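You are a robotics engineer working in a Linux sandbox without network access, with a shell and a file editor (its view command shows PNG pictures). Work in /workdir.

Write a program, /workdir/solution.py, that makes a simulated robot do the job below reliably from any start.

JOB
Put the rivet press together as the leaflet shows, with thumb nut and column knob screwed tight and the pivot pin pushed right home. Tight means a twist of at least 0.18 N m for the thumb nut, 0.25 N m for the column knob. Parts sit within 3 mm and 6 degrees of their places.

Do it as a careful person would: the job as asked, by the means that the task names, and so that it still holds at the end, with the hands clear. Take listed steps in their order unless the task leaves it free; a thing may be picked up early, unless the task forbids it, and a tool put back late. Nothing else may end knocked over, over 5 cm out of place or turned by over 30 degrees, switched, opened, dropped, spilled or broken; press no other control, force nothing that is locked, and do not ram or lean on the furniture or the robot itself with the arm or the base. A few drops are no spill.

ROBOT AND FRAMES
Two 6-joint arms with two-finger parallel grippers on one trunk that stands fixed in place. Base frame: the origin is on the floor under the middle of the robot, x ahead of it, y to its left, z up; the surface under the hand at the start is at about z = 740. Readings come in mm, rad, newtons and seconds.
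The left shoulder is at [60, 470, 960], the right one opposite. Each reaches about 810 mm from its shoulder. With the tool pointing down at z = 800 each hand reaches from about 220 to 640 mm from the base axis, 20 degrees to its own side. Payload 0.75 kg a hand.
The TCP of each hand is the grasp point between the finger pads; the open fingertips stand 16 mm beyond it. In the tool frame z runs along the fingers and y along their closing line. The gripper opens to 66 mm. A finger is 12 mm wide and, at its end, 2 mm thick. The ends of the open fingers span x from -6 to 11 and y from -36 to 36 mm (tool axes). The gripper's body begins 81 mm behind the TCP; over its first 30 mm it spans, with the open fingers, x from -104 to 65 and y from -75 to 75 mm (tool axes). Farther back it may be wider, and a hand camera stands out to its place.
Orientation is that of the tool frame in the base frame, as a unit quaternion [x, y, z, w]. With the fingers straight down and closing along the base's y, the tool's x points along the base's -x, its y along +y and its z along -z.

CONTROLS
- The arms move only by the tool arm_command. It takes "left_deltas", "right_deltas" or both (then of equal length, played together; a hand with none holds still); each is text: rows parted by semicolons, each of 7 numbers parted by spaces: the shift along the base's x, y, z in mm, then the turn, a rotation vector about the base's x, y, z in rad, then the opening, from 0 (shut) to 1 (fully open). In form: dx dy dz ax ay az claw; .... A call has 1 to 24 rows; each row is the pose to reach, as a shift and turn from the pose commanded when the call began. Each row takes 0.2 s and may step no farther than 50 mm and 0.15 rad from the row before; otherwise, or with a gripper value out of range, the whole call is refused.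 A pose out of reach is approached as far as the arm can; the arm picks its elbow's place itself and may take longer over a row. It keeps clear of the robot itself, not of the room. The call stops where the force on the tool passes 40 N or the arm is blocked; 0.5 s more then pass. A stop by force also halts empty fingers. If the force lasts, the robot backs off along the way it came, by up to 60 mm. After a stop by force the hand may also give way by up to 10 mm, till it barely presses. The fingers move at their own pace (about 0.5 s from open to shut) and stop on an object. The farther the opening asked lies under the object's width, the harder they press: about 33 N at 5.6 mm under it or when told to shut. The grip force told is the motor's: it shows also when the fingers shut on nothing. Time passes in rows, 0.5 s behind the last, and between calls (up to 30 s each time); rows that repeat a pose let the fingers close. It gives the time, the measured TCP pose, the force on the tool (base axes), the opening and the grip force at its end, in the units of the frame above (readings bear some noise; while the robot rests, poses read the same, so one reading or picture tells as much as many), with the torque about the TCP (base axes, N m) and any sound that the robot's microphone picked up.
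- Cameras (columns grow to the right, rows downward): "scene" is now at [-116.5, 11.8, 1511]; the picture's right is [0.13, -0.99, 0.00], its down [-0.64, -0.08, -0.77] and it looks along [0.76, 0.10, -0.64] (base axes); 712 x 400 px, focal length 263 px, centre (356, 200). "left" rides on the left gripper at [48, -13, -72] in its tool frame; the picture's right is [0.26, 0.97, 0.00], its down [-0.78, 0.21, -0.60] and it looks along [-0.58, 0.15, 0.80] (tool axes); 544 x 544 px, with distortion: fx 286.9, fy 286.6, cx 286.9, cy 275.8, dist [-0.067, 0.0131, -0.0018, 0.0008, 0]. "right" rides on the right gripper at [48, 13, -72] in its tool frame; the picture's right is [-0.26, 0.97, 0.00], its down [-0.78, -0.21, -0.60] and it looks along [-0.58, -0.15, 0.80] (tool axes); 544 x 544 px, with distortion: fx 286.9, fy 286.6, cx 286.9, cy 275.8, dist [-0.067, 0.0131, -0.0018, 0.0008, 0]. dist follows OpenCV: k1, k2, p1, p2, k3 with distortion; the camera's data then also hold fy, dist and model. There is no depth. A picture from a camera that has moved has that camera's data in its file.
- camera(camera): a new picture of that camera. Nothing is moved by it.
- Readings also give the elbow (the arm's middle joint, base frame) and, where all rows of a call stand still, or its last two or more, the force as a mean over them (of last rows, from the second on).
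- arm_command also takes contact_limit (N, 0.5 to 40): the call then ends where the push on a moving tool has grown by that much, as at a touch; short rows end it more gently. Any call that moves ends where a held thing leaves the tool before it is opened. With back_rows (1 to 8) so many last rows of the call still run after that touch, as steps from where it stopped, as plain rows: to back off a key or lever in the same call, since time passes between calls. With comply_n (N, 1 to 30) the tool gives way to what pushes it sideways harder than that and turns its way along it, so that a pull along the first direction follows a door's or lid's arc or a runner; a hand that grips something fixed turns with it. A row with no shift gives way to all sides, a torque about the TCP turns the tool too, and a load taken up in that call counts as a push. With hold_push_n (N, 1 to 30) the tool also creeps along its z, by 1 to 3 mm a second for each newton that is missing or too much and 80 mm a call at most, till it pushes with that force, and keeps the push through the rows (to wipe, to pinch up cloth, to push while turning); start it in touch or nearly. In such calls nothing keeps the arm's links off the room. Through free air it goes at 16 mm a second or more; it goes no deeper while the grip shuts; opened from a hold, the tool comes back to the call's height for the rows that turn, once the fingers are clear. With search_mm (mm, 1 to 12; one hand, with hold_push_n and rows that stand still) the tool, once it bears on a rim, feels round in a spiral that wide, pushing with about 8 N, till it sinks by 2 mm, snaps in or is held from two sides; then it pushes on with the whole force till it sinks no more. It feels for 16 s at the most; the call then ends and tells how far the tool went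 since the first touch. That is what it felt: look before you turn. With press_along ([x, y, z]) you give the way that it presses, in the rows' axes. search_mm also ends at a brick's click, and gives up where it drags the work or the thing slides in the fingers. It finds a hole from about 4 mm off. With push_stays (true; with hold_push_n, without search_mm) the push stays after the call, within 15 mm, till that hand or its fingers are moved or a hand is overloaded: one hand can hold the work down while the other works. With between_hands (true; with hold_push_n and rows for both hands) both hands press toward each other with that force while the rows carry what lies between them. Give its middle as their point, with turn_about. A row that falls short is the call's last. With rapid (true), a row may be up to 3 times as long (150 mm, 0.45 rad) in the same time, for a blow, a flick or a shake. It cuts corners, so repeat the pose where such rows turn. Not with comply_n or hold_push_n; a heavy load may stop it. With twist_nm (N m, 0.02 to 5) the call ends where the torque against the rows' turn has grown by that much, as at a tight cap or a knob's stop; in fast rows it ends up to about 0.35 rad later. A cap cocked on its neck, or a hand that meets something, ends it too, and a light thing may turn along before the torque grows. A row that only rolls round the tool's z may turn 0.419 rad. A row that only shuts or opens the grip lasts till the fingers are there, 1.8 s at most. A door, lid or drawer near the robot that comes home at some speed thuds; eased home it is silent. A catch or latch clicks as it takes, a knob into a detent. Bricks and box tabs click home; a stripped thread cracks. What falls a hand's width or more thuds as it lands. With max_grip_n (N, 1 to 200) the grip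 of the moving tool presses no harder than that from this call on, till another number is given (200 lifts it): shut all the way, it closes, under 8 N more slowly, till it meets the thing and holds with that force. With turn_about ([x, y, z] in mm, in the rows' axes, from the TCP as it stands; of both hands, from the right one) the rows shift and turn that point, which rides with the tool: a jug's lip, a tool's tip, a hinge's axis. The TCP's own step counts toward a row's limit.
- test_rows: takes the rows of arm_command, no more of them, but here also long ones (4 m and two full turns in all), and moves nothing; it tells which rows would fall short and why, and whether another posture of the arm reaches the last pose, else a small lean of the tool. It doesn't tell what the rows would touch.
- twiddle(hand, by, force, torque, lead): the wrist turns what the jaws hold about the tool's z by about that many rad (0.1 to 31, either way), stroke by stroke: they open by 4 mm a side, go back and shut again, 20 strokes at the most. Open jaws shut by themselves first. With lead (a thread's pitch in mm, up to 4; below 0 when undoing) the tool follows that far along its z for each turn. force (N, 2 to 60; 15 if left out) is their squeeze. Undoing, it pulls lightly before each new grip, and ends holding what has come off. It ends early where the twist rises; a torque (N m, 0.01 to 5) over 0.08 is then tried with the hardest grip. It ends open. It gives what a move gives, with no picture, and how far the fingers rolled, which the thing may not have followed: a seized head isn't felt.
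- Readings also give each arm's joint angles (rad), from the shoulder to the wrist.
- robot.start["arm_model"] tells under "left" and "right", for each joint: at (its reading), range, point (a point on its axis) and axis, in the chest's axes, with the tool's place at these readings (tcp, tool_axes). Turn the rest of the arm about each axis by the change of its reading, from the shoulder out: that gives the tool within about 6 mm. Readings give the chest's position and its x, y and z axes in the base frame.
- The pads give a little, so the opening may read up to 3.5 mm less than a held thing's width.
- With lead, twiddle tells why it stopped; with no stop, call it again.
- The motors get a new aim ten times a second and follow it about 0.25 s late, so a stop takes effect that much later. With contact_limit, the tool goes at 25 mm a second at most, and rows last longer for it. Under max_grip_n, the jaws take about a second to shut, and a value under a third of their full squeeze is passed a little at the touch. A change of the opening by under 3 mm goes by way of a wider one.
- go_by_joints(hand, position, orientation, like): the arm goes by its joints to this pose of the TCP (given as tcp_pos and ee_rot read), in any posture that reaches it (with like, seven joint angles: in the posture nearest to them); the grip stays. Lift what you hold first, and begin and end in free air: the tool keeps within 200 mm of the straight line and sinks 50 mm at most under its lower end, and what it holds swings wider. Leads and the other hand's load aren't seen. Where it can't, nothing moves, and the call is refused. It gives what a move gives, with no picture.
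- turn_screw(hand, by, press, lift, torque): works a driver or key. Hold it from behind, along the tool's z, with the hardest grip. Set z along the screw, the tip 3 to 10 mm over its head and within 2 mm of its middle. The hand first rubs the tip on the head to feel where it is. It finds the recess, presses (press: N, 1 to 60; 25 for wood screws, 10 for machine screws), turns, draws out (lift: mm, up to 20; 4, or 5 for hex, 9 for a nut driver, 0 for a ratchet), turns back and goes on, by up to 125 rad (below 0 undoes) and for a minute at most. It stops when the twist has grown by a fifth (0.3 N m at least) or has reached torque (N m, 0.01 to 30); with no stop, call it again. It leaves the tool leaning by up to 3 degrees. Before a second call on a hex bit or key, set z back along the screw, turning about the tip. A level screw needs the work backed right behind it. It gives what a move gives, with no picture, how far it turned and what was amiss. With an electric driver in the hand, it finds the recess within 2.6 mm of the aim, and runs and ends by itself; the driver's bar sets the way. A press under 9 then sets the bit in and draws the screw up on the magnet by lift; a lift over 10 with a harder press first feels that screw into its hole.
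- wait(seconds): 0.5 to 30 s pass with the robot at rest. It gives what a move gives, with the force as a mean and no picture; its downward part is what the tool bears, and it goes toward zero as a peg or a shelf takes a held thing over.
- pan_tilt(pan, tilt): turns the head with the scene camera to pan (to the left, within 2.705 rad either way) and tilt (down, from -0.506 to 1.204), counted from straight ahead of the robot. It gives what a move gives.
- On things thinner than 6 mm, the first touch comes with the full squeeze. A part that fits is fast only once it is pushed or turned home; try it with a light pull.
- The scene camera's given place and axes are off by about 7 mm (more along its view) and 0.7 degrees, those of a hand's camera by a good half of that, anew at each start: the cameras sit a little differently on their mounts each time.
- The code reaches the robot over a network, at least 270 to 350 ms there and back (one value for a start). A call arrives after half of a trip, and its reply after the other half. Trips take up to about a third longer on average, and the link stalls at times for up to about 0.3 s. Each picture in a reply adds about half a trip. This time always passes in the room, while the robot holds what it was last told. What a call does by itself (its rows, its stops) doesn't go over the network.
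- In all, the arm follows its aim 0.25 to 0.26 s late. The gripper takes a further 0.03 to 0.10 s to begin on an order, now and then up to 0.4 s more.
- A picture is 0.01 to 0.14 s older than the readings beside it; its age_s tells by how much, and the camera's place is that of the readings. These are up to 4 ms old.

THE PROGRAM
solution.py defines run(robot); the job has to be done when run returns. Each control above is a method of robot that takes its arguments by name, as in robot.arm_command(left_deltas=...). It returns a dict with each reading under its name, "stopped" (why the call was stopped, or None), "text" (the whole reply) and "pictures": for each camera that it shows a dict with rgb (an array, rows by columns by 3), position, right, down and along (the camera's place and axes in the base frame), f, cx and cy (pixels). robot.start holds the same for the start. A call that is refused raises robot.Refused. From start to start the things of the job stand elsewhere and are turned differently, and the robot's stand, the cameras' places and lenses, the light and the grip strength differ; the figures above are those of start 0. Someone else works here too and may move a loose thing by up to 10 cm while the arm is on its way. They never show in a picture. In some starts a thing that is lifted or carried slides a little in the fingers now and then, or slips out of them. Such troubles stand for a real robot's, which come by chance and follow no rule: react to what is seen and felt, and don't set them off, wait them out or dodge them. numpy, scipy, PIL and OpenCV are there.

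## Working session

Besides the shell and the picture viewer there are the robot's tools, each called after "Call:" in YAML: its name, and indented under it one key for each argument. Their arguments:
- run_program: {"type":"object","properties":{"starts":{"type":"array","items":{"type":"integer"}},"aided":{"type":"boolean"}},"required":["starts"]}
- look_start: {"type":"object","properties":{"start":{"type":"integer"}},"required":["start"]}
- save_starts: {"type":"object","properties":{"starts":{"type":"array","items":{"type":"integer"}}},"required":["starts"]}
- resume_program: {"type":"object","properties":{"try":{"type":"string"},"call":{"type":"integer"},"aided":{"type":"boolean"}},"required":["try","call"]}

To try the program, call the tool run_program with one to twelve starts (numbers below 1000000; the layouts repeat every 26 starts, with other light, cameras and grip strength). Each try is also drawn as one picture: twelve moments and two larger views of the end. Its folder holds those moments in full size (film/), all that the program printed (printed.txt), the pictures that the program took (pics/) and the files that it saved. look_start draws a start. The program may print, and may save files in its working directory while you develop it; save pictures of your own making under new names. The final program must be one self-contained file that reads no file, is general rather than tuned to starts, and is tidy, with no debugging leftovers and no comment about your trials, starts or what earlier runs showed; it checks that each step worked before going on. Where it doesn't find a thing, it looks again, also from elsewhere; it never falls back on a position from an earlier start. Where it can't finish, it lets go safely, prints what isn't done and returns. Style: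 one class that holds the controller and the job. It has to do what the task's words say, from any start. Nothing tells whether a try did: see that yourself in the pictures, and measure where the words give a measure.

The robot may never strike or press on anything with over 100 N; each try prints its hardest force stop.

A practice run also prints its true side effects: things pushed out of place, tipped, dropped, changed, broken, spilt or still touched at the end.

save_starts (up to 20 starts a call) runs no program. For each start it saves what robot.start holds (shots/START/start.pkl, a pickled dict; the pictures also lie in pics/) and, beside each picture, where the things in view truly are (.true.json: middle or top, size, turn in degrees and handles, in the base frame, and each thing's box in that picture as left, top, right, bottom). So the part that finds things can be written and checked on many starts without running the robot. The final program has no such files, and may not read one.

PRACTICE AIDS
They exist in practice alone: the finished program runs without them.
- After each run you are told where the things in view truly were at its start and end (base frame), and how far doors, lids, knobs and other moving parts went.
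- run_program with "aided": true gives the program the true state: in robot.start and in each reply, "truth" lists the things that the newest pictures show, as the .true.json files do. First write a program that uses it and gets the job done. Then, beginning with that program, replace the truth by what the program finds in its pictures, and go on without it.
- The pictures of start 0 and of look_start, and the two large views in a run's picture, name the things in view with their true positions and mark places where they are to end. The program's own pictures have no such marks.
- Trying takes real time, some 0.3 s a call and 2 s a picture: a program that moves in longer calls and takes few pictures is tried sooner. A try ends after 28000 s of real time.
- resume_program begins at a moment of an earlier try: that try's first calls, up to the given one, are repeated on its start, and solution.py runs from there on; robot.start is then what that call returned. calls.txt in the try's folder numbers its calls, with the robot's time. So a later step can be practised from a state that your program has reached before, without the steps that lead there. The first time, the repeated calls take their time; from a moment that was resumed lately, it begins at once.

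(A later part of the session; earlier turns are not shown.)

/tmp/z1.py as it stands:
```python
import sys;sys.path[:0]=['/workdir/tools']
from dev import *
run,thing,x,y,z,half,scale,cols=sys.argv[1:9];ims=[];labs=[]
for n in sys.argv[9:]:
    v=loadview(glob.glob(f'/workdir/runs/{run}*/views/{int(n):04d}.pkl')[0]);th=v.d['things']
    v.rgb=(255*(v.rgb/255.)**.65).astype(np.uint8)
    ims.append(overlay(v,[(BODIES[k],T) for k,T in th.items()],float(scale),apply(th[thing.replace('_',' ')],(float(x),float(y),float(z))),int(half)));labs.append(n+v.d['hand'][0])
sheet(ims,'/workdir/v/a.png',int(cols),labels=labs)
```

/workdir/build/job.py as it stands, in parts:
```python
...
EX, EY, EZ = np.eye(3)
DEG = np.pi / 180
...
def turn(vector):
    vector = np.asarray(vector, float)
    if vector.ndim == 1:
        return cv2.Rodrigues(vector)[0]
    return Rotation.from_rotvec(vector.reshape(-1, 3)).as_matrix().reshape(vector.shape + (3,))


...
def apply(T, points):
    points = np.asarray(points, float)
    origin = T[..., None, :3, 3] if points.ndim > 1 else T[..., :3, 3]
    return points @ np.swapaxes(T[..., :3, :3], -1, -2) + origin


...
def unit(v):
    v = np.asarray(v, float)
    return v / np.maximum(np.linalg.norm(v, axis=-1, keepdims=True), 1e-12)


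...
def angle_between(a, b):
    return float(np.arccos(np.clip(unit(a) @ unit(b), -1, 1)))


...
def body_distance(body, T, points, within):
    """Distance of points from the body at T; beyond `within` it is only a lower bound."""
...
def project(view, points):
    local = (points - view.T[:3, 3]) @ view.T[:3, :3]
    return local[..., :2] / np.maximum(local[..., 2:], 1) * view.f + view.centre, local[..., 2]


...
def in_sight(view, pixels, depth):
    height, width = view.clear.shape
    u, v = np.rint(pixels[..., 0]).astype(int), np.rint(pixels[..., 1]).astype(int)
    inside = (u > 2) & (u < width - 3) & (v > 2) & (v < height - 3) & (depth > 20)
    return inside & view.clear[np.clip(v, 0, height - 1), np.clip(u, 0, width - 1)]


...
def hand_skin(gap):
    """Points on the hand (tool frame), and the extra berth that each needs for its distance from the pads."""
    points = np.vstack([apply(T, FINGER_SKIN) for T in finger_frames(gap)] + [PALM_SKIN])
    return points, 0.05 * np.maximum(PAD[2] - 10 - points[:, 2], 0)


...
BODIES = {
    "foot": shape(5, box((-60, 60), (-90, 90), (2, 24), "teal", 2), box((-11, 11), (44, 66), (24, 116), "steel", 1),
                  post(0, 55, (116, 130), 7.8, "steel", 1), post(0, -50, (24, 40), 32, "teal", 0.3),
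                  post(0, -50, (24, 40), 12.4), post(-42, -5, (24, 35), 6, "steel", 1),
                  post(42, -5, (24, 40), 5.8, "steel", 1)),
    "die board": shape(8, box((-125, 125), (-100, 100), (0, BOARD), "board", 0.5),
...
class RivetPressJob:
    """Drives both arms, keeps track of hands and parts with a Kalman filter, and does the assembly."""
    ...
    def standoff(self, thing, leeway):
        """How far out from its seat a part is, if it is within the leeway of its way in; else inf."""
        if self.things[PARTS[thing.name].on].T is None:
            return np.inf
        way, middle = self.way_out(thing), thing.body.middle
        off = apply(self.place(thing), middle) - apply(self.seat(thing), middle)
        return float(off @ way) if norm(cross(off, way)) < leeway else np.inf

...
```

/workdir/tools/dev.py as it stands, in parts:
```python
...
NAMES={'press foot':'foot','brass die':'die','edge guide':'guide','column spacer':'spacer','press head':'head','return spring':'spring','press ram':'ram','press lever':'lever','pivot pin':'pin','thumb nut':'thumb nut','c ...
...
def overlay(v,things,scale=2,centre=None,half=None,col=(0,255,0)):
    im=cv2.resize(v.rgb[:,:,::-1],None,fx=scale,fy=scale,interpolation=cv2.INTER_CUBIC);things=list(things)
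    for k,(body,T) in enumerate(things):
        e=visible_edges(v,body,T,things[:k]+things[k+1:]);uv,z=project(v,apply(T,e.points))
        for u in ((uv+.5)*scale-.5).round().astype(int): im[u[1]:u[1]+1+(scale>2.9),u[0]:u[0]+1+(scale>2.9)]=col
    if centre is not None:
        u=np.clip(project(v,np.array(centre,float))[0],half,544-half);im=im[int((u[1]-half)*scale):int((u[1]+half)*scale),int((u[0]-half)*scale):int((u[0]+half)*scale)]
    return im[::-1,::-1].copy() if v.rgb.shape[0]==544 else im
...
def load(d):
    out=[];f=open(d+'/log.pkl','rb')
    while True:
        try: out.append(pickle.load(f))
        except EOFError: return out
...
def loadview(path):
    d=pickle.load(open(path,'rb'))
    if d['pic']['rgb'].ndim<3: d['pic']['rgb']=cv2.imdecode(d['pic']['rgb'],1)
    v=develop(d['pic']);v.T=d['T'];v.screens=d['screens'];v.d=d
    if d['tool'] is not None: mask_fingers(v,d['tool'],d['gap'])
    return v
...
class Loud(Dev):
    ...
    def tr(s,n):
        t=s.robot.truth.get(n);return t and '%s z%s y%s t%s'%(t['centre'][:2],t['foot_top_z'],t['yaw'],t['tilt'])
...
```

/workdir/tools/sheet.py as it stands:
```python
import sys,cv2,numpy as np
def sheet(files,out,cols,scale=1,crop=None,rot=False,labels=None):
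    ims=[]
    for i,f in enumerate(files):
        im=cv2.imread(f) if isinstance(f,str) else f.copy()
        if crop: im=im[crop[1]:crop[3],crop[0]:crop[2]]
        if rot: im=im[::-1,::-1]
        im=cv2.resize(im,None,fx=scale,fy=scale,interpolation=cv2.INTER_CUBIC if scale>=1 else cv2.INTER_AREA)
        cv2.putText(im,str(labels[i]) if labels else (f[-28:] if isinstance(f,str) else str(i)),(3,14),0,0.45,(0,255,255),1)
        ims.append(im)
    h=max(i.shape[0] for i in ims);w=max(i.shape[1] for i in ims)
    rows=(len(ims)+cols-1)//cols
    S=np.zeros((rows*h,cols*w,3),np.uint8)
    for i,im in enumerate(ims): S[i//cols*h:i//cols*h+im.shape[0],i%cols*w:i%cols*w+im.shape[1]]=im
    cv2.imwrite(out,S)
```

```bash
cd /workdir; awk '/PLAN ram/,/SEATED ram/' runs/047_start78/out.txt | grep -v "look\|take over\|pre-rub\|rubbed" | cut -c1-150 | sed 's/F \[.*//' | head -64
```

```text
 777  1754 PLAN ram 5.7 ['r w24 ->(278,118) up0 tilt50']
 777  1754 PICK ram r w24 ->(278,118) up0 tilt50 [611.0, -353.0] z[740.0, 830.0] y-24.0 t0
 788  1784 gap 24.0 inhand [-0.4 1.0 -1.2 | 0.1 0.0 0.0] 
 793  1809 watch from [ 50.8 154.   50.5]
 793  1809 CHECKPOINT ram call 793
 793  1809 q [ 1.4  0.6  1.2 -0.9  0.9 -1.9]
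 795  1809     (83.6 [-0.5 -1.9 -0. ]) true (890.0, 1) h 83.4 miss [-0.6 -1.8 -0. ] turn [-0.7 -0.2  0.1] 
 799  1814     (82.2 [ 0.   2.5 -0. ]) true (889.0, 1) h 82.1 miss [ 0.1  2.5 -0. ] turn [-0.1 -0.6  0.7] 
 802  1818     (71.5 [-0.7 -2.2  0. ]) true (879.0, 2) h 71.7 miss [-2.  -4.2  0. ] turn [-2.7  0.9  0.1] 
 804  1818     (71.7 [-2.  -4.2  0. ]) true (879.0, 1) h 71.8 miss [-1.9 -4.1  0. ] turn [-2.9  1.   0.1] 
 804  1818 enter 77 False
 807  1824     (81.6 [-2.  -5.8  0. ]) true (889.0, 2) h 82.2 miss [-2.1 -6.5  0. ] turn [-4.   1.3 -0. ] 
 812  1831     (82.5 [-0.5  1.7 -0. ]) true (889.0, 2) h 82.0 miss [ 0.5  3.5 -0. ] turn [ 1.3 -0.3  0.3] 
 816  1841     (73.5 [-0.6 -1.1  0. ]) true (881.0, 1) h 73.3 miss [-1.9 -4.6  0. ] turn [-2.2  1.3 -0.1] 
 818  1841     (73.3 [-1.9 -4.6  0. ]) true (881.0, 1) h 73.4 miss [-2.1 -4.7  0. ] turn [-2.3  1.4 -0.1] 
 818  1841 enter 77 False
 821  1846     (84.9 [-1.9 -6.1  0. ]) true (893.0, 1) h 85.4 miss [-1.5 -5.2  0. ] turn [-2.   0.7 -0. ] 
 826  1853     (78.7 [0.4 0.1 0. ]) true (885.0, 2) h 78.2 miss [-0.2  0.2 -0. ] turn [-0.3  0.5  0. ] 
 830  1862     (78.1 [-0.1  0.4 -0. ]) true (885.0, 2) h 78.2 miss [ 2.   3.8 -0. ] turn [ 1.7 -0.9  0.3] 
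 833  1870     (76.5 [-0.3 -0.7  0. ]) true (884.0, 2) h 76.6 miss [-1.7 -4.6  0. ] turn [-1.9  0.6  0.4] 
 833  1870 enter 77 False
 836  1874     (85.2 [-1.8 -5.5  0. ]) true (893.0, 2) h 85.7 miss [-1.8 -5.   0. ] turn [-2.1  0.4  0.7] 
 841  1880 REFIT ram [2.4 4.6 0.2 | 3.1 -1.7 0.0]
 841  1880     (80.4 [ 0.5  1.1 -0. ]) true (887.0, 3) h 79.6 miss [ 2.9  4.9 -0. ] turn [ 2.2 -1.9  0.1] 
 844  1884     (74.4 [-0.6 -0.9  0. ]) true (882.0, 2) h 74.6 miss [-2.4 -4.6  0. ] turn [-1.5  0.7  0.2] 
 846  1884     (74.6 [-2.4 -4.6  0. ]) true (882.0, 2) h 74.2 miss [-2.1 -4.8  0. ] turn [-1.7  0.4 -0.3] 
 846  1884 enter 77 False
 849  1890     (85.8 [-2.7 -5.   0. ]) true (895.0, 1) h 86.9 miss [-3.7 -5.5  0. ] turn [-2.3  1.2 -0.7] 
 854  1896     (83.1 [ 0.   1.8 -0. ]) true (889.0, 4) h 82.5 miss [ 0.7  2.3 -0. ] turn [ 0.8 -0.1 -0.6] 
 857  1900     (70.8 [ 0.7 -1.4  0. ]) true (878.0, 3) h 70.9 miss [-1.4 -3.4  0. ] turn [-2.   1.5 -0.6] 
 857  1900 enter 77 True
 859  1900     (70.9 [-1.4 -3.4  0. ]) true (877.0, 3) h 70.2 miss [-0.7 -3.1  0. ] turn [-1.6  0.8 -1.5] 
 864  1909     (54.1 [1. 0. 0.]) true (862.0, 3) h 54.8 miss [ 0.9 -0.9  0. ] turn [-0.3 -0.1  0.8] 
 868  1918     (50.6 [1.5 0.7 0. ]) true (858.0, 2) h 51.2 miss [1.  0.1 0. ] turn [-0.7  0.4  2.3] 
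 871  1926 REFIT ram [5.1 6.9 -1.0 | 4.6 -3.4 -0.1]
 871  1926     (51.2 [-0.5  0.1 -0. ]) true (858.0, 2) h 51.2 miss [-0.3  2.1 -0. ] turn [0.7 0.4 2.8] 
 871  1926 enter 51 False
 874  1931     (86.1 [-1.2  0.2 -0. ]) true (894.0, 2) h 86.7 miss [-0.4  2.8 -0. ] turn [ 2.  -0.5  1. ] 
 879  1937     (79.7 [-0.3 -0.5  0. ]) true (886.0, 1) h 78.8 miss [-0.6 -1.8  0. ] turn [-1.3  0.3 -0.3] 
 882  1941     (72.5 [-1.2 -0.9 -0. ]) true (880.0, 1) h 72.4 miss [-2.6 -1.2 -0. ] turn [-1.9  1.6 -0.4] 
 882  1941 enter 77 True
 884  1941     (72.4 [-2.6 -1.2 -0. ]) true (880.0, 1) h 72.1 miss [-2.8 -1.6 -0. ] turn [-2.2  1.7 -0.3] 
 889  1950     (54.1 [ 0.8 -0.7  0. ]) true (862.0, 2) h 54.7 miss [ 1.4 -0.3  0. ] turn [ 0.1 -0.6 -0.2] 
 893  1960     (49.4 [-0.4 -0.2 -0. ]) true (857.0, 2) h 49.5 miss [-1.  -0.6 -0. ] turn [-0.1  0.3  1.7] 
 893  1960 enter 51 True
 896  1963     (51.1 [ 1.4  3.3 -0. ]) true (859.0, 1) h 50.9 miss [ 0.7  2.2 -0. ] turn [ 0.  -0.   1.2] 
 906  1983     (-0.3 [-0.7 -1.1  0. ]) true (808.0, 1) h -0.7 miss [-0.4 -2.2  0. ] turn [-1.4  0.1  0.4] 
 906  1983 feed True
 911  1989 SEATED ram [-0.5 -1.4 -0.4 | -1.2 0.5 45.2] [267.0, 118.0] z[808.0, 898.0] y-67.0 t0
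```

```bash
cd /workdir; python3 /tmp/z1.py 047_start78 ram 0 0 35 75 2.3 4 798 799 801 802 811 812 815 816
```

```text
(no output)
```

View /workdir/v/a.png

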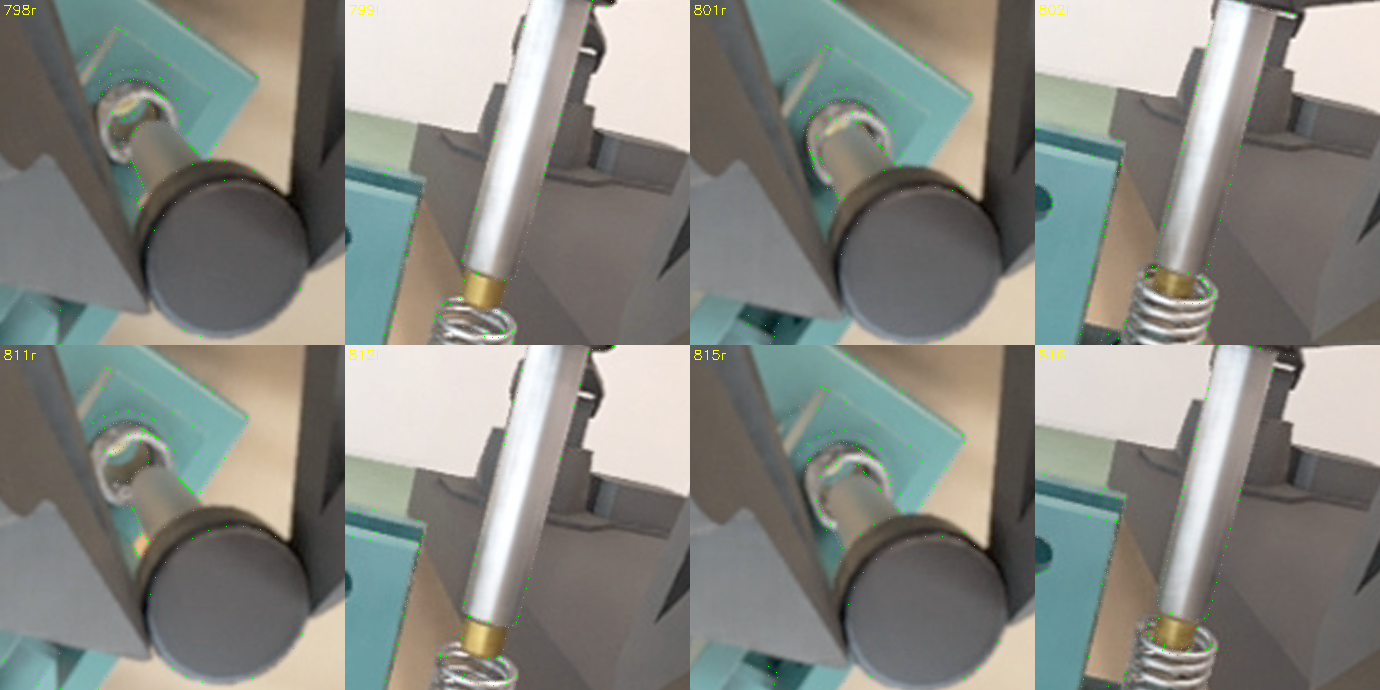

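```bash
cd /workdir; awk '/PLAN spacer/,/SEATED spacer/' runs/047_start101/out.txt | grep -v "look\|take over\|pre-rub\|rubbed" | cut -c1-150 | sed 's/F \[.*//' | head -30; awk '/PLAN pin/,/END/' runs/047_start99/out.txt | grep -v "look\|take over\|pre-rub\|rubbed" | cut -c1-170 | head -48
```

```text
 304   662 PLAN spacer 4.1 ['l w36 ->(374,-90) up0 tilt30']
 304   662 PICK spacer l w36 ->(374,-90) up0 tilt30 [325.0, 256.0] z[740.0, 804.0] y119.0 t0
 313   681 gap 35.4 inhand [0.1 0.0 -0.6 | 0.2 0.6 0.5] 
 318   702 watch from [ 113.2 -126.4   20.3]
 318   702 CHECKPOINT spacer call 318
 318   702 q [-1.   0.8  1.1 -0.3  0.8 -2.7]
 320   702     (96.6 [ 0.2  0.5 -0. ]) true (857.0, 1) h 95.4 miss [-0.1 -0.8  0. ] turn [ 0.1 -0.1  0.3] 
 324   707     (96.0 [ 0.9 -1.  -0. ]) true (858.0, 1) h 96.2 miss [ 1.  -1.1 -0. ] turn [-0.2 -0.3  0.3] 
 328   716     (93.5 [ 1.2 -0.2 -0. ]) true (855.0, 1) h 93.5 miss [ 1.2 -0.8 -0. ] turn [-0.5 -0.8 -0.6] 
 331   724     (93.0 [ 1.2 -0.2 -0. ]) true (855.0, 1) h 93.0 miss [ 0.9 -0.7 -0. ] turn [-1.  -0.7 -0.7] 
 331   724 enter 92 False
 334   728     (95.7 [-0.4  0.5  0. ]) true (858.0, 1) h 95.8 miss [-0.2  0.4  0. ] turn [-0.5 -0.5 -0.8] 
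 338   732     (96.5 [-0.3  1.1  0. ]) true (858.0, 1) h 96.3 miss [-0.  1.  0.] turn [-0.4 -0.4 -0.5] 
 342   742     (93.2 [ 1.3 -0.3 -0. ]) true (855.0, 1) h 93.1 miss [ 0.9 -0.9 -0. ] turn [-0.9 -0.6 -0.7] 
 345   749     (92.8 [ 1. -0. -0.]) true (855.0, 1) h 92.8 miss [ 0.9 -0.6 -0. ] turn [-0.6 -0.5 -0.7] 
 345   749 enter 92 False
 348   752     (97.5 [-0.1 -1.  -0. ]) true (860.0, 1) h 97.8 miss [-0.  -0.8 -0. ] turn [-0.2 -0.2 -0.9] 
 352   757     (97.0 [ 0.2 -1.  -0. ]) true (858.0, 2) h 96.3 miss [ 0.2 -1.  -0. ] turn [-0.1 -0.3 -0.7] 
 356   767     (91.2 [ 1.1 -0.4 -0. ]) true (853.0, 2) h 91.2 miss [ 1.  -0.6 -0. ] turn [ 0.4 -0.3 -0.9] 
 359   774     (90.6 [ 0.9  0.6 -0. ]) true (852.0, 1) h 90.6 miss [ 0.8 -0.3 -0. ] turn [-0.3 -0.4 -1.1] 
 359   774 enter 92 False
 362   778     (95.1 [-0.6  0.3  0. ]) true (857.0, 2) h 95.5 miss [-0.4  0.4  0. ] turn [ 0.3 -0.1 -1.5] 
 367   784     (98.4 [ 0.3 -1.1 -0. ]) true (859.0, 2) h 97.7 miss [ 0.  -0.9 -0. ] turn [ 0.3  0.  -0.3] 
 371   793     (88.4 [ 0.4 -0.2 -0. ]) true (850.0, 2) h 88.7 miss [ 0.6 -0.4 -0. ] turn [ 0.6 -0.2 -0.4] 
 371   793 enter 92 True
 383   811     (39.7 [ 1.  -0.6 -0. ]) true (801.0, 1) h 39.4 miss [ 0.7 -0.2 -0. ] turn [-0.1  0.4 -0.4] 
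 394   832     (1.7 [ 0.9 -0.7 -0. ]) true (764.0, 0) h 0.9 miss [ 0.2 -0.4 -0. ] turn [-0.5 -0.5 -0.2] 
 394   832 feed True
 399   840 SEATED spacer [0.1 0.3 65.0 | 156.1 -89.4 -0.2] [374.0, -89.0] z[764.0, 828.0] y-75.0 t0
 708  1545 PLAN pin 6.0 ['r w17 ->(303,-96) up90 tilt63']
 708  1545 PICK pin r w17 ->(303,-96) up90 tilt63 [477.0, -263.0] z[756.0, 774.0] y1.0 t90
 718  1571 gap 16.5 inhand [-0.2 -1.6 -1.3 | -0.3 0.1 -0.0] F [ 4.7  0.  -3.6]
 721  1583 watch from [-113.1   49.   114.9]
 721  1583 CHECKPOINT pin call 721
 721  1583 q [ 0.4  0.5  1.7  0.9  1.6 -1.5]
 723  1583     (47.8 [0.1 0.  0.2]) true (889.0, 89) h 48.9 miss [-0.3 -0.1 -0.5] turn [-0.7  0.   1. ] F [-2.2 -1.4  1.2] gap 16.5
 728  1589     (40.5 [-0.2 -0.1 -0.8]) true (889.0, 90) h 40.4 miss [-0.2 -0.1 -1.1] turn [-0.3 -0.4  0.1] F [ 0.  -0.4 -1.4] gap 16.5
 731  1593     (36.4 [ 0.  0. -0.]) true (890.0, 90) h 37.0 miss [0.3 0.1 0.5] turn [ 0.3 -0.1  0.4] F [ 1.7 -1.8 -1.5] gap 16.5
 734  1601     (30.1 [-1.1 -0.3  0.6]) true (890.0, 90) h 30.5 miss [0.5 0.1 0.9] turn [ 0.7  0.2 -1.2] F [ 2.2  0.4 -3.1] gap 16.5
 734  1601 enter 38 True
 742  1613 REFIT pin [0.2 -2.0 -2.1 | -3.3 -1.0 0.6]
 742  1613     (-0.4 [0.4 0.1 0.3]) true (890.0, 90) h 2.2 miss [ 0.5  0.1 -2.1] turn [-3.6 -0.7  0.1] F [-0.4 -6.1  0.8] gap 16.5
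 746  1622     (0.7 [ 1.   0.3 -1. ]) true (889.0, 92) h 2.4 miss [ 0.3  0.1 -1.2] turn [-1.3  0.2  0.7] F [ 4.1 -3.3  0.2] gap 16.6
 750  1631     (1.6 [ 1.   0.2 -1.4]) true (889.0, 92) h 2.5 miss [ 0.3  0.1 -1.1] turn [-1.   0.   0.4] F [ 8.4 -5.7 -0.8] gap 16.6
 754  1640     (2.1 [ 0.7  0.2 -0.7]) true (889.0, 92) h 2.9 miss [ 0.3  0.1 -0.9] turn [-1.   0.1  0.4] F [  5.4 -10.5   2.8] gap 16.6
 755  1647 feed False
 758  1651     (48.5 [-0.1 -0.  -1. ]) true (889.0, 92) h 46.4 miss [ 0.1  0.  -0.1] turn [-0.5  3.2 -0.7] F [ 2.7  1.4 -2.4] gap 16.6
 763  1657     (41.1 [0.  0.  0.4]) true (890.0, 92) h 40.4 miss [-0.5 -0.1  0.8] turn [ 0.4  2.7 -0.2] F [ 1.2 -0.5 -1.3] gap 16.6
 766  1661     (35.4 [ 0.3  0.1 -0.3]) true (889.0, 92) h 35.0 miss [0.9 0.2 0.1] turn [ 0.5  3.1 -0.9] F [ 1.3 -1.6 -2.1] gap 16.6
 766  1661 enter 38 True
 774  1673 REFIT pin [-0.6 -1.9 -0.6 | -1.3 -0.4 1.4]
 774  1673     (0.1 [ 0.7  0.2 -0. ]) true (890.0, 90) h 2.2 miss [-0.2 -0.1 -1.1] turn [-1.9 -0.   1.4] F [ 5.6 -3.5  0.5] gap 16.6
 778  1682     (1.4 [ 0.5  0.1 -0.9]) true (889.0, 91) h 2.3 miss [-0.  -0.  -0.9] turn [-0.6 -0.5  0.7] F [ 6.2 -5.8 -2. ] gap 16.6
 782  1691     (2.2 [ 0.2  0.  -0.6]) true (889.0, 92) h 2.6 miss [-0.1 -0.  -0.7] turn [-0.4 -0.4  0.7] F [  3.6 -10.1   4.5] gap 16.4
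 786  1700     (2.4 [ 0.1  0.  -0.9]) true (889.0, 91) h 2.5 miss [-0.1 -0.  -0.8] turn [-0.6 -0.2  0.6] F [  7.3 -10.8   4.3] gap 16.4
 787  1707 feed False
 790  1710     (48.1 [-0.4 -0.1 -0.3]) true (890.0, 91) h 46.0 miss [-0.4 -0.1  1.4] turn [ 1.3 -0.3 -0.1] F [ 3.6  0.7 -2.1] gap 16.4
 795  1717     (41.8 [0.1 0.  0.1]) true (890.0, 90) h 41.0 miss [-0.  -0.   0.6] turn [ 0.6 -0.2 -0.1] F [-1.  -0.5  0. ] gap 16.4
 799  1726     (30.5 [-0.5 -0.1  0.7]) true (890.0, 90) h 30.5 miss [0.5 0.1 0.7] turn [ 0.4  0.8 -1.5] F [ 1.5  0.  -2.3] gap 16.4
 799  1726 enter 38 True
 806  1736 REFIT pin [-0.2 -1.2 -0.6 | -1.1 -0.3 0.6]
 806  1736     (-0.3 [0.7 0.2 0. ]) true (890.0, 90) h 1.6 miss [-0.1 -0.  -1. ] turn [-1.5 -0.6  0.8] F [ 0.  -8.7  2.1] gap 16.4
 806  1736 feed True
 811  1743 SEATED pin [0.0 -0.1 -0.9 | -32.1 131.1 -0.4] [301.0, -116.0] z[890.0, 915.0] y-166.0 t90
 811  1743 CHECKPOINT pin_done call 811
 811  1743 swivel -3.2 head [-1.4  2.5] ram [ -2.9 -50.1] lever [ -4.1 -83.1] pin [  3.4 -13.5] knob y-149.0 F [ 0.8 -0.3 -0.1]
 816  1767 watch from [ -14.6 -121.1   68.6]
 820  1769 swivel -3.4 head [-1.4  2.5] ram [ -2.9 -50.1] lever [ -4.1 -83.1] pin [  3.4 -13.5] knob y-149.0 F [-1.5  5.3  0.5]
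 823  1772 swivel -3.2 head [-0.4  2.2] ram [ -2.9 -50.1] lever [ -4.1 -83.1] pin [  3.4 -13.5] knob y-150.0 F [-1.6  5.3 -0.1]
 826  1775 swivel -2.1 head [-0.4  2.2] ram [ -2.  -50.4] lever [ -2.1 -83.7] pin [  4.4 -13.7] knob y-149.0 F [-2.3  5.2  1. ]
 829  1778 swivel -0.2 head [0.6 1.9] ram [  0.2 -50. ] lever [  0.1 -83.2] pin [  5.6 -13.1] knob y-149.0 F [-1.5  3.8  1.4]
 832  1782 swivel -0.2 head [0.6 1.9] ram [  0.2 -50. ] lever [  0.1 -83.2] pin [  5.6 -13.1] knob y-150.0 F [ 1.8 -5.5 -1.8]
 836  1797 END ['die', 'guide', 'thumb nut', 'spacer', 'head', 'knob', 'spring', 'ram', 'lever', 'pin'] cpu 216 real 3387
```

```bash
cd /workdir; cat > /tmp/s6.py <<'EOF'
import sys;sys.path[:0]=['/workdir/tools']
from dev import *
for d in sorted(glob.glob('runs/04[67]_start*')):
    L=load(d);tr={};rows={}
    on=False
    for l in open(d+'/out.txt'):
        w=l.split()
        if w[2:3]==['PICK']: on=w[3]=='pin'
        if on and ' true ' in l and ' miss ' in l:
            h=float(l.split(' h ')[1].split()[0])
            if h<8: rows[int(w[0])]='%.1f'%h
        if w[2:4]==['SEATED','pin']: rows[int(w[0])]='S'
    o=[]
    for i,(n,k,r) in enumerate(L):
        for t in r.get('truth',[]):
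            if t['name'] in NAMES: tr[NAMES[t['name']]]=t
        if i in rows:
            f=tr['head'];R=turn(EZ*f['yaw']*DEG);x=lambda k:(R.T@(np.array(tr[k]['centre'])-f['centre']))[0]
            o.append('%s/%.1f'%(rows[i],x('pin')-5))
    print(d[-10:],' '.join(o))
EOF
python3 /tmp/s6.py; python3 /tmp/z1.py 047_start99 pin 0 0 36 70 2.4 4 741 742 749 750 785 786 805 806
```

```text
46_start64 -0.7/0.0 S/1.0
46_start65 0.3/-0.5 S/-0.5
46_start66 0.2/0.5 S/0.5
46_start67 -0.1/0.1 S/0.8
46_start68 0.3/0.5 S/-0.4
46_start69 1.2/1.2 S/1.2
46_start70 -0.1/0.7 S/-0.2
46_start71 
46_start72 1.0/0.5 S/0.5
46_start74 0.9/1.4 S/2.1
46_start76 
46_start77 -0.3/0.0 S/0.0
7_start100 -0.0/-0.6 S/0.3
7_start101 -2.0/0.3 S/0.6
7_start102 0.9/1.2 S/1.2
47_start78 0.5/0.8 S/0.5
47_start79 0.6/-0.2 S/0.1
47_start81 
47_start83 0.0/0.5 S/0.5
47_start88 0.7/1.0 S/0.7
47_start89 0.0/-0.4 S/0.5
47_start93 0.6/0.4 S/-0.2
47_start97 0.7/-0.6 S/0.7
47_start99 2.2/0.1 2.4/0.3 2.5/0.3 2.9/0.6 2.2/0.3 2.3/-0.6 2.6/-0.4 2.5/-0.4 1.6/-0.6 S/0.3
```

View /workdir/v/a.png

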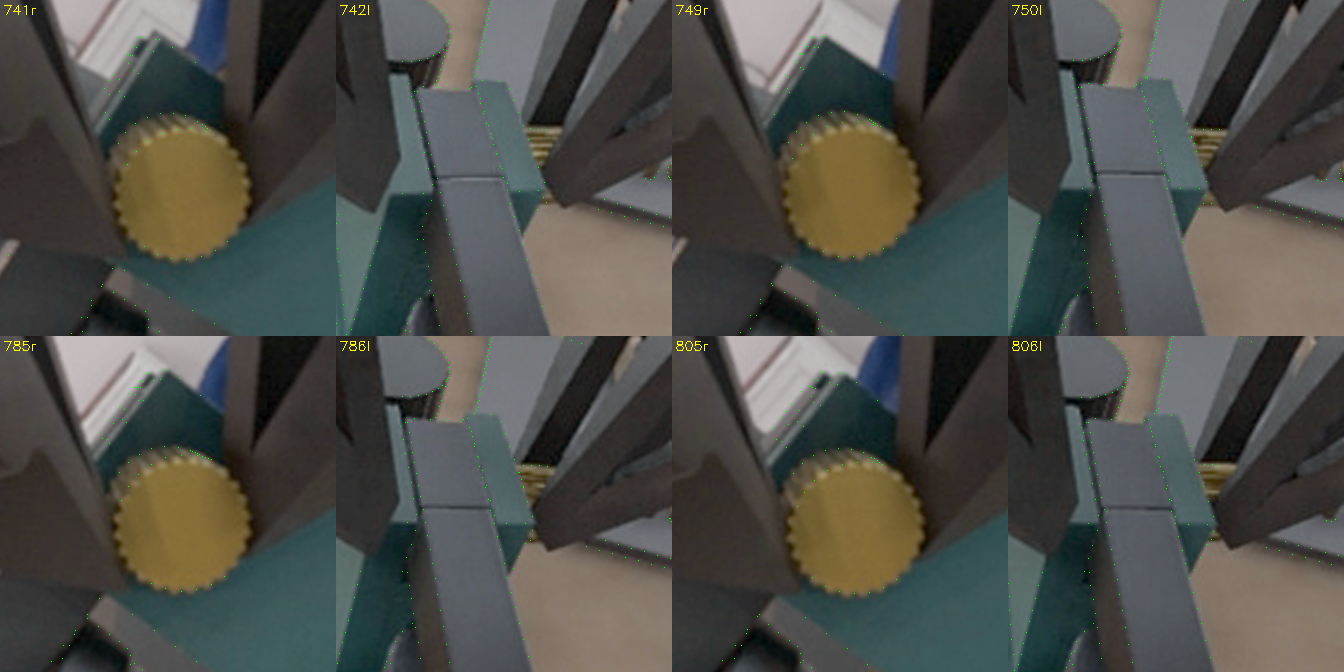

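```bash
cd /workdir; cat > /tmp/s7.py <<'EOF'
import sys;sys.path[:0]=['/workdir/tools']
from dev import *
ims=[];labs=[]
for run in sys.argv[1:]:
    d='runs/'+run;n=[int(l.split()[0]) for l in open(d+'/out.txt') if 'SEATED pin' in l][-1]
    best=[]
    for f in sorted(glob.glob(d+'/views/*.pkl')):
        k=int(f[-8:-4])
        if k>=n-8:
            v=loadview(f);T=v.d['things']['pin'];P=apply(T,(0,0,38));ray=unit(P-v.T[:3,3]);u,z=project(v,P[None])
            if in_sight(v,u,z)[0]: best.append((abs(ray@T[:3,2]+.1)+z[0]/1000,k,v,P))
    for c,k,v,P in sorted(best,key=lambda b:b[0])[:2]:
        v.rgb=(255*(v.rgb/255.)**.65).astype(np.uint8)
        ims.append(overlay(v,[(BODIES[a],T) for a,T in v.d['things'].items()],4,P,40));labs.append('%s %d(%d)'%(run[-3:],k,n))
sheet(ims,'v/a.png',4,labels=labs)
EOF
python3 /tmp/s7.py 046_start74 047_start102 046_start69 046_start64
```

```text
(no output)
```

View /workdir/v/a.png

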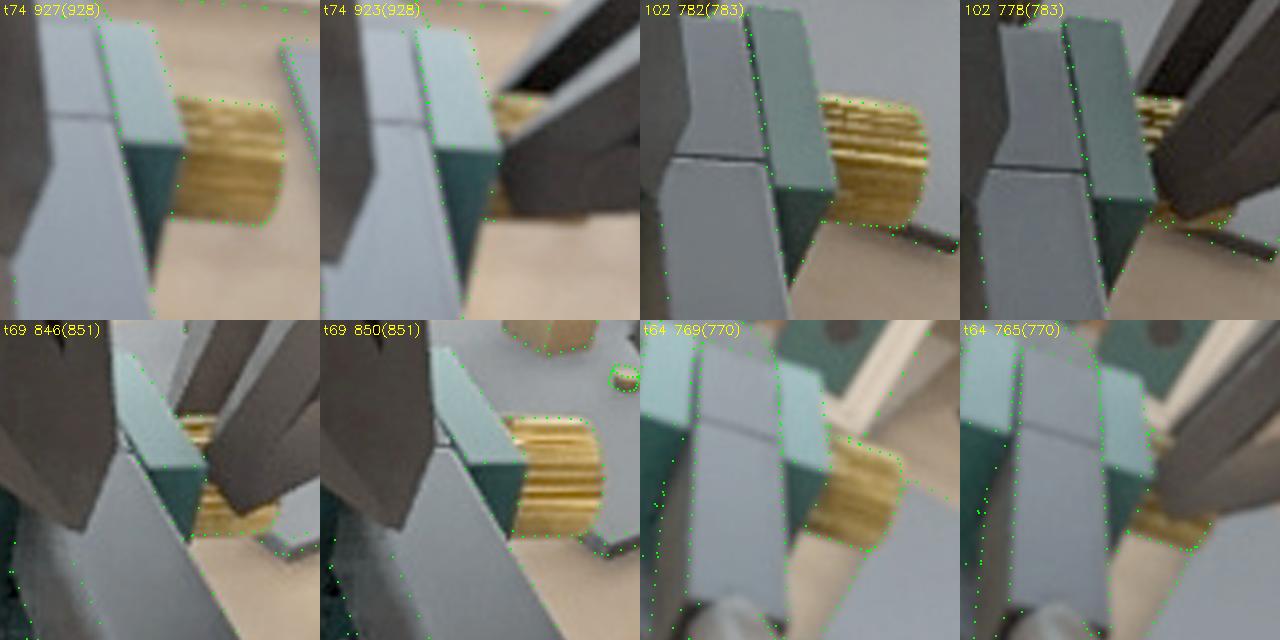

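```bash
cd /workdir; cat > /tmp/s8.py <<'EOF'
import sys;sys.path[:0]=['/workdir/tools']
from dev import *
for d in sorted(glob.glob('runs/04[67]_start*')):
    if not os.path.exists(d+'/cp_pin_done.pkl'): continue
    s=RivetPressJob.__new__(RivetPressJob);s.__dict__.update(pickle.load(open(d+'/cp_pin_done.pkl','rb')))
    so=s.standoff(s.things['pin'],20)
    n=[int(l.split()[0]) for l in open(d+'/out.txt') if 'feed True' in l][-1]
    v=pickle.load(open(d+'/views/%04d.pkl'%(n-1),'rb'));H=v['things']['head']
    air=body_distance(BODIES['head'],H,apply(v['tool'],hand_skin(v['gap'])[0]),20).min()
    L=load(d);xs=[];tr={}
    for i,(_,k,r) in enumerate(L):
        for t in r.get('truth',[]):
            if t['name'] in NAMES: tr[NAMES[t['name']]]=t
        if i>n+1:
            f=tr['head'];xs.append(round((turn(EZ*f['yaw']*DEG).T@(np.array(tr['pin']['centre'])-f['centre']))[0]-5,1))
    print(d[-10:],'seen %.1f air %.1f'%(so,air),'tool-axis %.0f'%(angle_between(v['tool'][:3,2],-H[:3,0])/DEG),sorted(set(map(float,xs))))
EOF
python3 /tmp/s8.py
```

```text
46_start64 seen 0.0 air 2.2 tool-axis 40 [1.0]
46_start65 seen 0.2 air 3.3 tool-axis 40 [-0.5, 0.0, 0.2, 0.4]
46_start66 seen 0.5 air 3.1 tool-axis 41 [0.2, 0.5, 0.8, 1.2]
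46_start67 seen 0.2 air 2.7 tool-axis 43 [-0.7, -0.4, -0.2, 0.3, 0.5, 0.8]
46_start68 seen 0.3 air 3.2 tool-axis 56 [-0.4, 0.2, 0.4]
46_start69 seen 1.2 air 3.6 tool-axis 41 [1.2]
46_start70 seen 0.5 air 2.4 tool-axis 40 [-0.7, -0.2, 0.2, 0.4, 0.6]
46_start72 seen 0.7 air 1.5 tool-axis 40 [-0.0, 0.5, 1.5, 1.8]
46_start74 seen 1.0 air 0.4 tool-axis 29 [0.8, 1.0, 1.1, 2.1]
46_start77 seen 0.2 air 4.0 tool-axis 39 [-0.6, -0.5, -0.2, 0.0]
7_start100 seen 0.2 air 3.0 tool-axis 39 [-0.2, 0.0, 0.3]
7_start101 seen 0.3 air 2.5 tool-axis 41 [-0.2, 0.6]
7_start102 seen 0.7 air 1.9 tool-axis 40 [1.2]
47_start78 seen 1.1 air 1.6 tool-axis 36 [0.5, 0.8, 1.5, 1.7]
47_start79 seen 0.8 air 3.5 tool-axis 40 [0.1]
47_start83 seen 0.1 air 1.7 tool-axis 40 [-0.5, 0.2, 0.5]
47_start88 seen 0.9 air 1.4 tool-axis 40 [0.7, 0.9, 1.5, 1.8]
47_start89 seen 0.5 air 2.5 tool-axis 39 [0.3, 0.5]
47_start93 seen 0.7 air 2.6 tool-axis 42 [-0.2, 0.5, 0.8]
47_start97 seen -0.1 air 4.3 tool-axis 40 [0.4, 0.7]
47_start99 seen 0.1 air 2.7 tool-axis 41 [-0.6, 0.1, 0.3]
```

```bash
cd /workdir && wc -l src/*.py && cat src/c_arm.py
```

```text
   284 src/a_geom.py
   201 src/b_see.py
   156 src/c_arm.py
   175 src/d_parts.py
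   169 src/e_find.py
   205 src/f_state.py
   239 src/g_move.py
   152 src/h_view.py
   158 src/i_plan.py
   120 src/j_handle.py
   287 src/k_mount.py
   110 src/l_drag.py
   122 src/m_job.py
  2378 total
from b_see import *


# ---------------------------------------------------------------- arms

SHOULDER = np.array([60.0, 470.0, 960.0])
UPPER_ARM, FOREARM, TOOL_LENGTH = np.array([60.0, 0.0, 300.0]), 300.0, 199.7
FLANGE = np.array([[0, 0, 1], [0, 1, 0], [-1, 0, 0.0]])
# The joints are the waist, shoulder, elbow, forearm roll, wrist pitch and wrist roll, kept off their stops.
JOINTS_LOW = np.array([-2.0, -1.2, 0.44, -2.2, 0.2, -2.9])
JOINTS_HIGH = np.array([2.0, 1.19, 2.7, 2.2, 2.05, 2.9])
JOINT_STIFFNESS = np.array([150.0, 300.0, 300.0, 150.0, 170.0, 100.0])  # N m / rad
JOINT_FRICTION = np.array([3.0, 19.0, 9.0, 3.0, 4.5, 4.0]) / 1000  # how far a joint trails its aim
JOINT_SAG = np.array([0.0, -18.0, -6.0, 0.0, -3.0, 0.0]) / 1000  # how far its aim has to lead it against its weight
STEADY_BEND = 1.1  # an elbow that is straighter than this makes the hand unsteady
SHOULDER_TORQUE, GRAVITY = 11.7, 9.81
DOWN = np.diag([-1.0, 1.0, -1.0])


def links(shoulder, q):
    """The tool's pose at these joint angles, and a point and the direction of each joint's axis."""
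    waist = turn(EZ * q[0])
    elbow = shoulder + waist @ turn(EY * q[1]) @ UPPER_ARM
    forearm = waist @ turn(EY * (q[1] + q[2] - np.pi / 2))
    wrist = elbow + FOREARM * forearm[:, 0]
    pitched = forearm @ turn(EX * q[3]) @ turn(EY * q[4])
    return Record(tool=pose(wrist + TOOL_LENGTH * pitched[:, 0], pitched @ turn(EX * q[5]) @ FLANGE),
                  points=np.array([shoulder, shoulder, elbow, wrist, wrist, wrist]),
                  axes=np.array([EZ, waist[:, 1], waist[:, 1], forearm[:, 0], pitched[:, 1], pitched[:, 0]]))


def joint_angles(shoulder, T):
    """Joint angles for one tool pose or a stack; out of reach the elbow comes out stretched."""
    x, y, z = np.moveaxis(T[..., :3, 3] - TOOL_LENGTH * T[..., :3, 2] - shoulder, -1, 0)
    upper, crank = norm(UPPER_ARM), np.arctan2(UPPER_ARM[0], UPPER_ARM[2])
    waist = np.arctan2(y, x)
    bend = np.arccos(np.clip((x * x + y * y + z * z - upper ** 2 - FOREARM ** 2) / (2 * upper * FOREARM), -1, 1))
    lean = np.arctan2(np.hypot(x, y), z) - np.arctan2(FOREARM * np.sin(bend), upper + FOREARM * np.cos(bend))
    M = (spun(EY, np.pi / 2 - lean - bend) @ spun(EZ, -waist) @ T)[..., :3, :3] @ FLANGE.T
    return np.stack([waist, lean - crank, bend + crank, np.arctan2(M[..., 1, 0], -M[..., 2, 0]),
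                     np.arccos(np.clip(M[..., 0, 0], -1, 1)), np.arctan2(M[..., 0, 1], M[..., 0, 2])], -1)


def strain(q, leeway=0.0):
    """How awkward a posture is: 0 at ease, growing toward the limits, inf beyond them."""
    margin = np.minimum(q - JOINTS_LOW, JOINTS_HIGH - q)
    cost = (np.maximum(1 - margin / 0.35, 0) ** 2).sum(-1) + 0.15 * q[..., 3] ** 2 + 0.03 * q[..., 5] ** 2
    cost = cost + 48 * np.maximum(0.75 - q[..., 2], 0) ** 2
    return np.where(margin.min(-1) > -leeway, cost, np.inf)


def shoulder_reserve(q, mass):
    """How much more torque (N m) the shoulder has than it needs to raise the arm with a load, for a stack too."""
    lean, slope = q[..., 1], q[..., 1] + q[..., 2] - np.pi / 2
    elbow = UPPER_ARM[2] * np.sin(lean) + UPPER_ARM[0] * np.cos(lean)
    wrist = elbow + FOREARM * np.cos(slope)
    outward = np.cos(slope) * np.cos(q[..., 4]) - np.sin(slope) * np.sin(q[..., 4]) * np.cos(q[..., 3])
    tool = wrist + TOOL_LENGTH * outward
    return SHOULDER_TORQUE - (0.75 * elbow + 0.6 * wrist + (0.6 + mass) * tool) * GRAVITY / 1000


def leverage(arm, point):
    """How a point of the tool moves and turns with each joint (6 x 6)."""
    return np.c_[cross(arm.axes, point - arm.points), arm.axes].T


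# ---------------------------------------------------------------- hands

FULL_GAP = 66.0
PAD = np.array([2.7, 0.0, 12.0])  # where the fingers pinch, in the tool frame
FINGERTIP = np.array([2.7, 0.0, 16.5])
LEFT_CAMERA = pose((48.2, -12.75, -71.9), turn(turn_vector([[0.2557, -0.776, -0.5768], [0.9668, 0.2052, 0.1528],
                                                            [0, -0.5966, 0.8025]])))
RIGHT_CAMERA = np.diag([1, -1, 1, 1.0]) @ LEFT_CAMERA @ np.diag([-1, 1, 1, 1.0])
# A finger's straight edges and its solids, with the jaws shut; the other finger is its mirror image.
FINGER_LINES = np.array([[(7.5, 0.0, 16.8), (-2.1, 0.0, 16.5)], [(-2.2, 0.0, 15.8), (-26.1, 6.6, -50.6)],
                         [(7.6, 1.8, 17.8), (17.6, 23.1, -31.8)], [(1.6, 1.9, -0.8), (-17.4, 7.0, -54.0)]])
FINGER = [solid(corners) for corners in (
    [(7.6, 0, 16.5), (-2.2, 0, 16.5), (7.6, 1.6, 16.5), (-2.2, 1.6, 16.5), (-27.5, 7, -50), (-25.5, 7, -57),
     (17.5, 6, -36), (16.5, 25, -32), (17.5, 8, -58)],
    [(17.5, 6, -36), (16.5, 25, -32), (26.5, 6, -47), (28.5, 7, -53), (24.5, 7, -59), (24.5, 28, -45),
     (26.5, 28, -52), (22.5, 28, -58)],
    [(19.5, 7, -56), (-19.5, 7, -56), (19.5, 7, -80), (-19.5, 7, -80), (19.5, 28, -56), (19.5, 28, -80)])]
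# The rail, the camera, the housing on the back of the hand and the wrist.
PALM = [solid([(x, y, z) for x in xs for y in ys for z in zs]) for xs, ys, zs in (
    ((-23, 23), (-76, 76), (-100, -70)), ((23, 65), (-26, 26), (-105, -69)), ((-105, -23), (-25, 25), (-140, -84)),
    ((-40, 40), (-42, 42), (-225, -100)))]


def skin_of(solids):
    """Points on the solids of a hand, closest together toward the fingertips."""
    weights = np.array([(i, j, 32 - i - j) for i in range(33) for j in range(33 - i)]) / 32
    points = np.vstack([s.corners for s in solids] + [weights @ face for s in solids for face in s.faces])
    cell = np.select([points[:, 2] > -4, points[:, 2] > -40, points[:, 2] > -68], [3.0, 6.0, 10.0], 15.0)
    first = np.unique(np.c_[np.floor(points / cell[:, None]), cell], axis=0, return_index=True)[1]
    return points[first]


FINGER_SKIN, PALM_SKIN = skin_of(FINGER), skin_of(PALM)


def finger_frames(gap):
    return [pose(EY * side * gap / 2, np.diag([1, side, 1])) for side in (1, -1)]


def hand_skin(gap):
    """Points on the hand (tool frame), and the extra berth that each needs for its distance from the pads."""
    points = np.vstack([apply(T, FINGER_SKIN) for T in finger_frames(gap)] + [PALM_SKIN])
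    return points, 0.05 * np.maximum(PAD[2] - 10 - points[:, 2], 0)


def hand_solids(tool, gap):
    return [(s, tool @ T) for T in finger_frames(gap) for s in FINGER] + [(s, tool) for s in PALM]


def mask_fingers(view, tool, gap):
    covered = np.zeros(view.clear.shape, np.uint8)
    for part, T in hand_solids(tool, gap)[:2 * len(FINGER)]:
        pixels = np.clip(project(view, apply(T, part.corners))[0], -3000, 3000)
        cv2.fillConvexPoly(covered, cv2.convexHull(np.rint(pixels).astype(np.int32)), 1)
    view.clear = cv2.dilate(covered, np.ones((9, 9), np.uint8)) == 0


def camera_mount(view, nominal, gap):
    """Where a camera really sits on its hand, from the edges of the fingers in its picture.

    These edges run side by side, so the fit is begun at the best of many places all around the nominal one.
    """
    along = np.linspace(0.06, 0.94, 30)[:, None]
    lines = [apply(T, a + (b - a) * along[::4 if norm(b - a) < 20 else 1])
             for a, b in FINGER_LINES for T in finger_frames(gap)]
    points = np.vstack(lines)
    tangents = np.vstack([np.tile(unit(line[-1] - line[0]), (len(line), 1)) for line in lines])
    prior = np.diag([1 / 3.5 ** 2] * 3 + [1 / 0.005 ** 2] * 3)

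    def nearness(T, blur):
        view.T = T
        pixels, depth, normal, _ = trace(view, points, tangents)
        column, row = np.rint(pixels).astype(int).clip(0, np.subtract(view.clear.shape[::-1], 1)).T
        near = edge_maps(view, blur)[direction_bins(normal), row, column]
        return np.where(in_sight(view, pixels, depth), near, 130).mean()

    def refined(T):
        view.T = T
        for spread in np.repeat([4, 2.5, 1.5, 1, 0.7], 2):
            pixels, depth, normal, slope = trace(view, points, tangents)
            offset, trust = edge_offsets(view, pixels, normal, spread)
            weight = 0.3 * trust * in_sight(view, pixels, depth) / spread ** 2
            J = -np.c_[slope, cross(points - view.T[:3, 3], slope)]
            view.T = nudged(view.T, np.linalg.solve(prior + J.T @ (J * weight[:, None]),
                                                    prior @ difference(nominal, view.T) + J.T @ (weight * offset)))
        return view.T

    shifts = np.mgrid[-10:11:2, -10:11:2, -16:17:2].reshape(3, -1).T @ nominal[:3, :3].T
    starts = sorted(shifted(nominal, shifts), key=lambda T: -nearness(T, 4))[:30]
    return max(map(refined, starts), key=lambda T: nearness(T, 0))
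```

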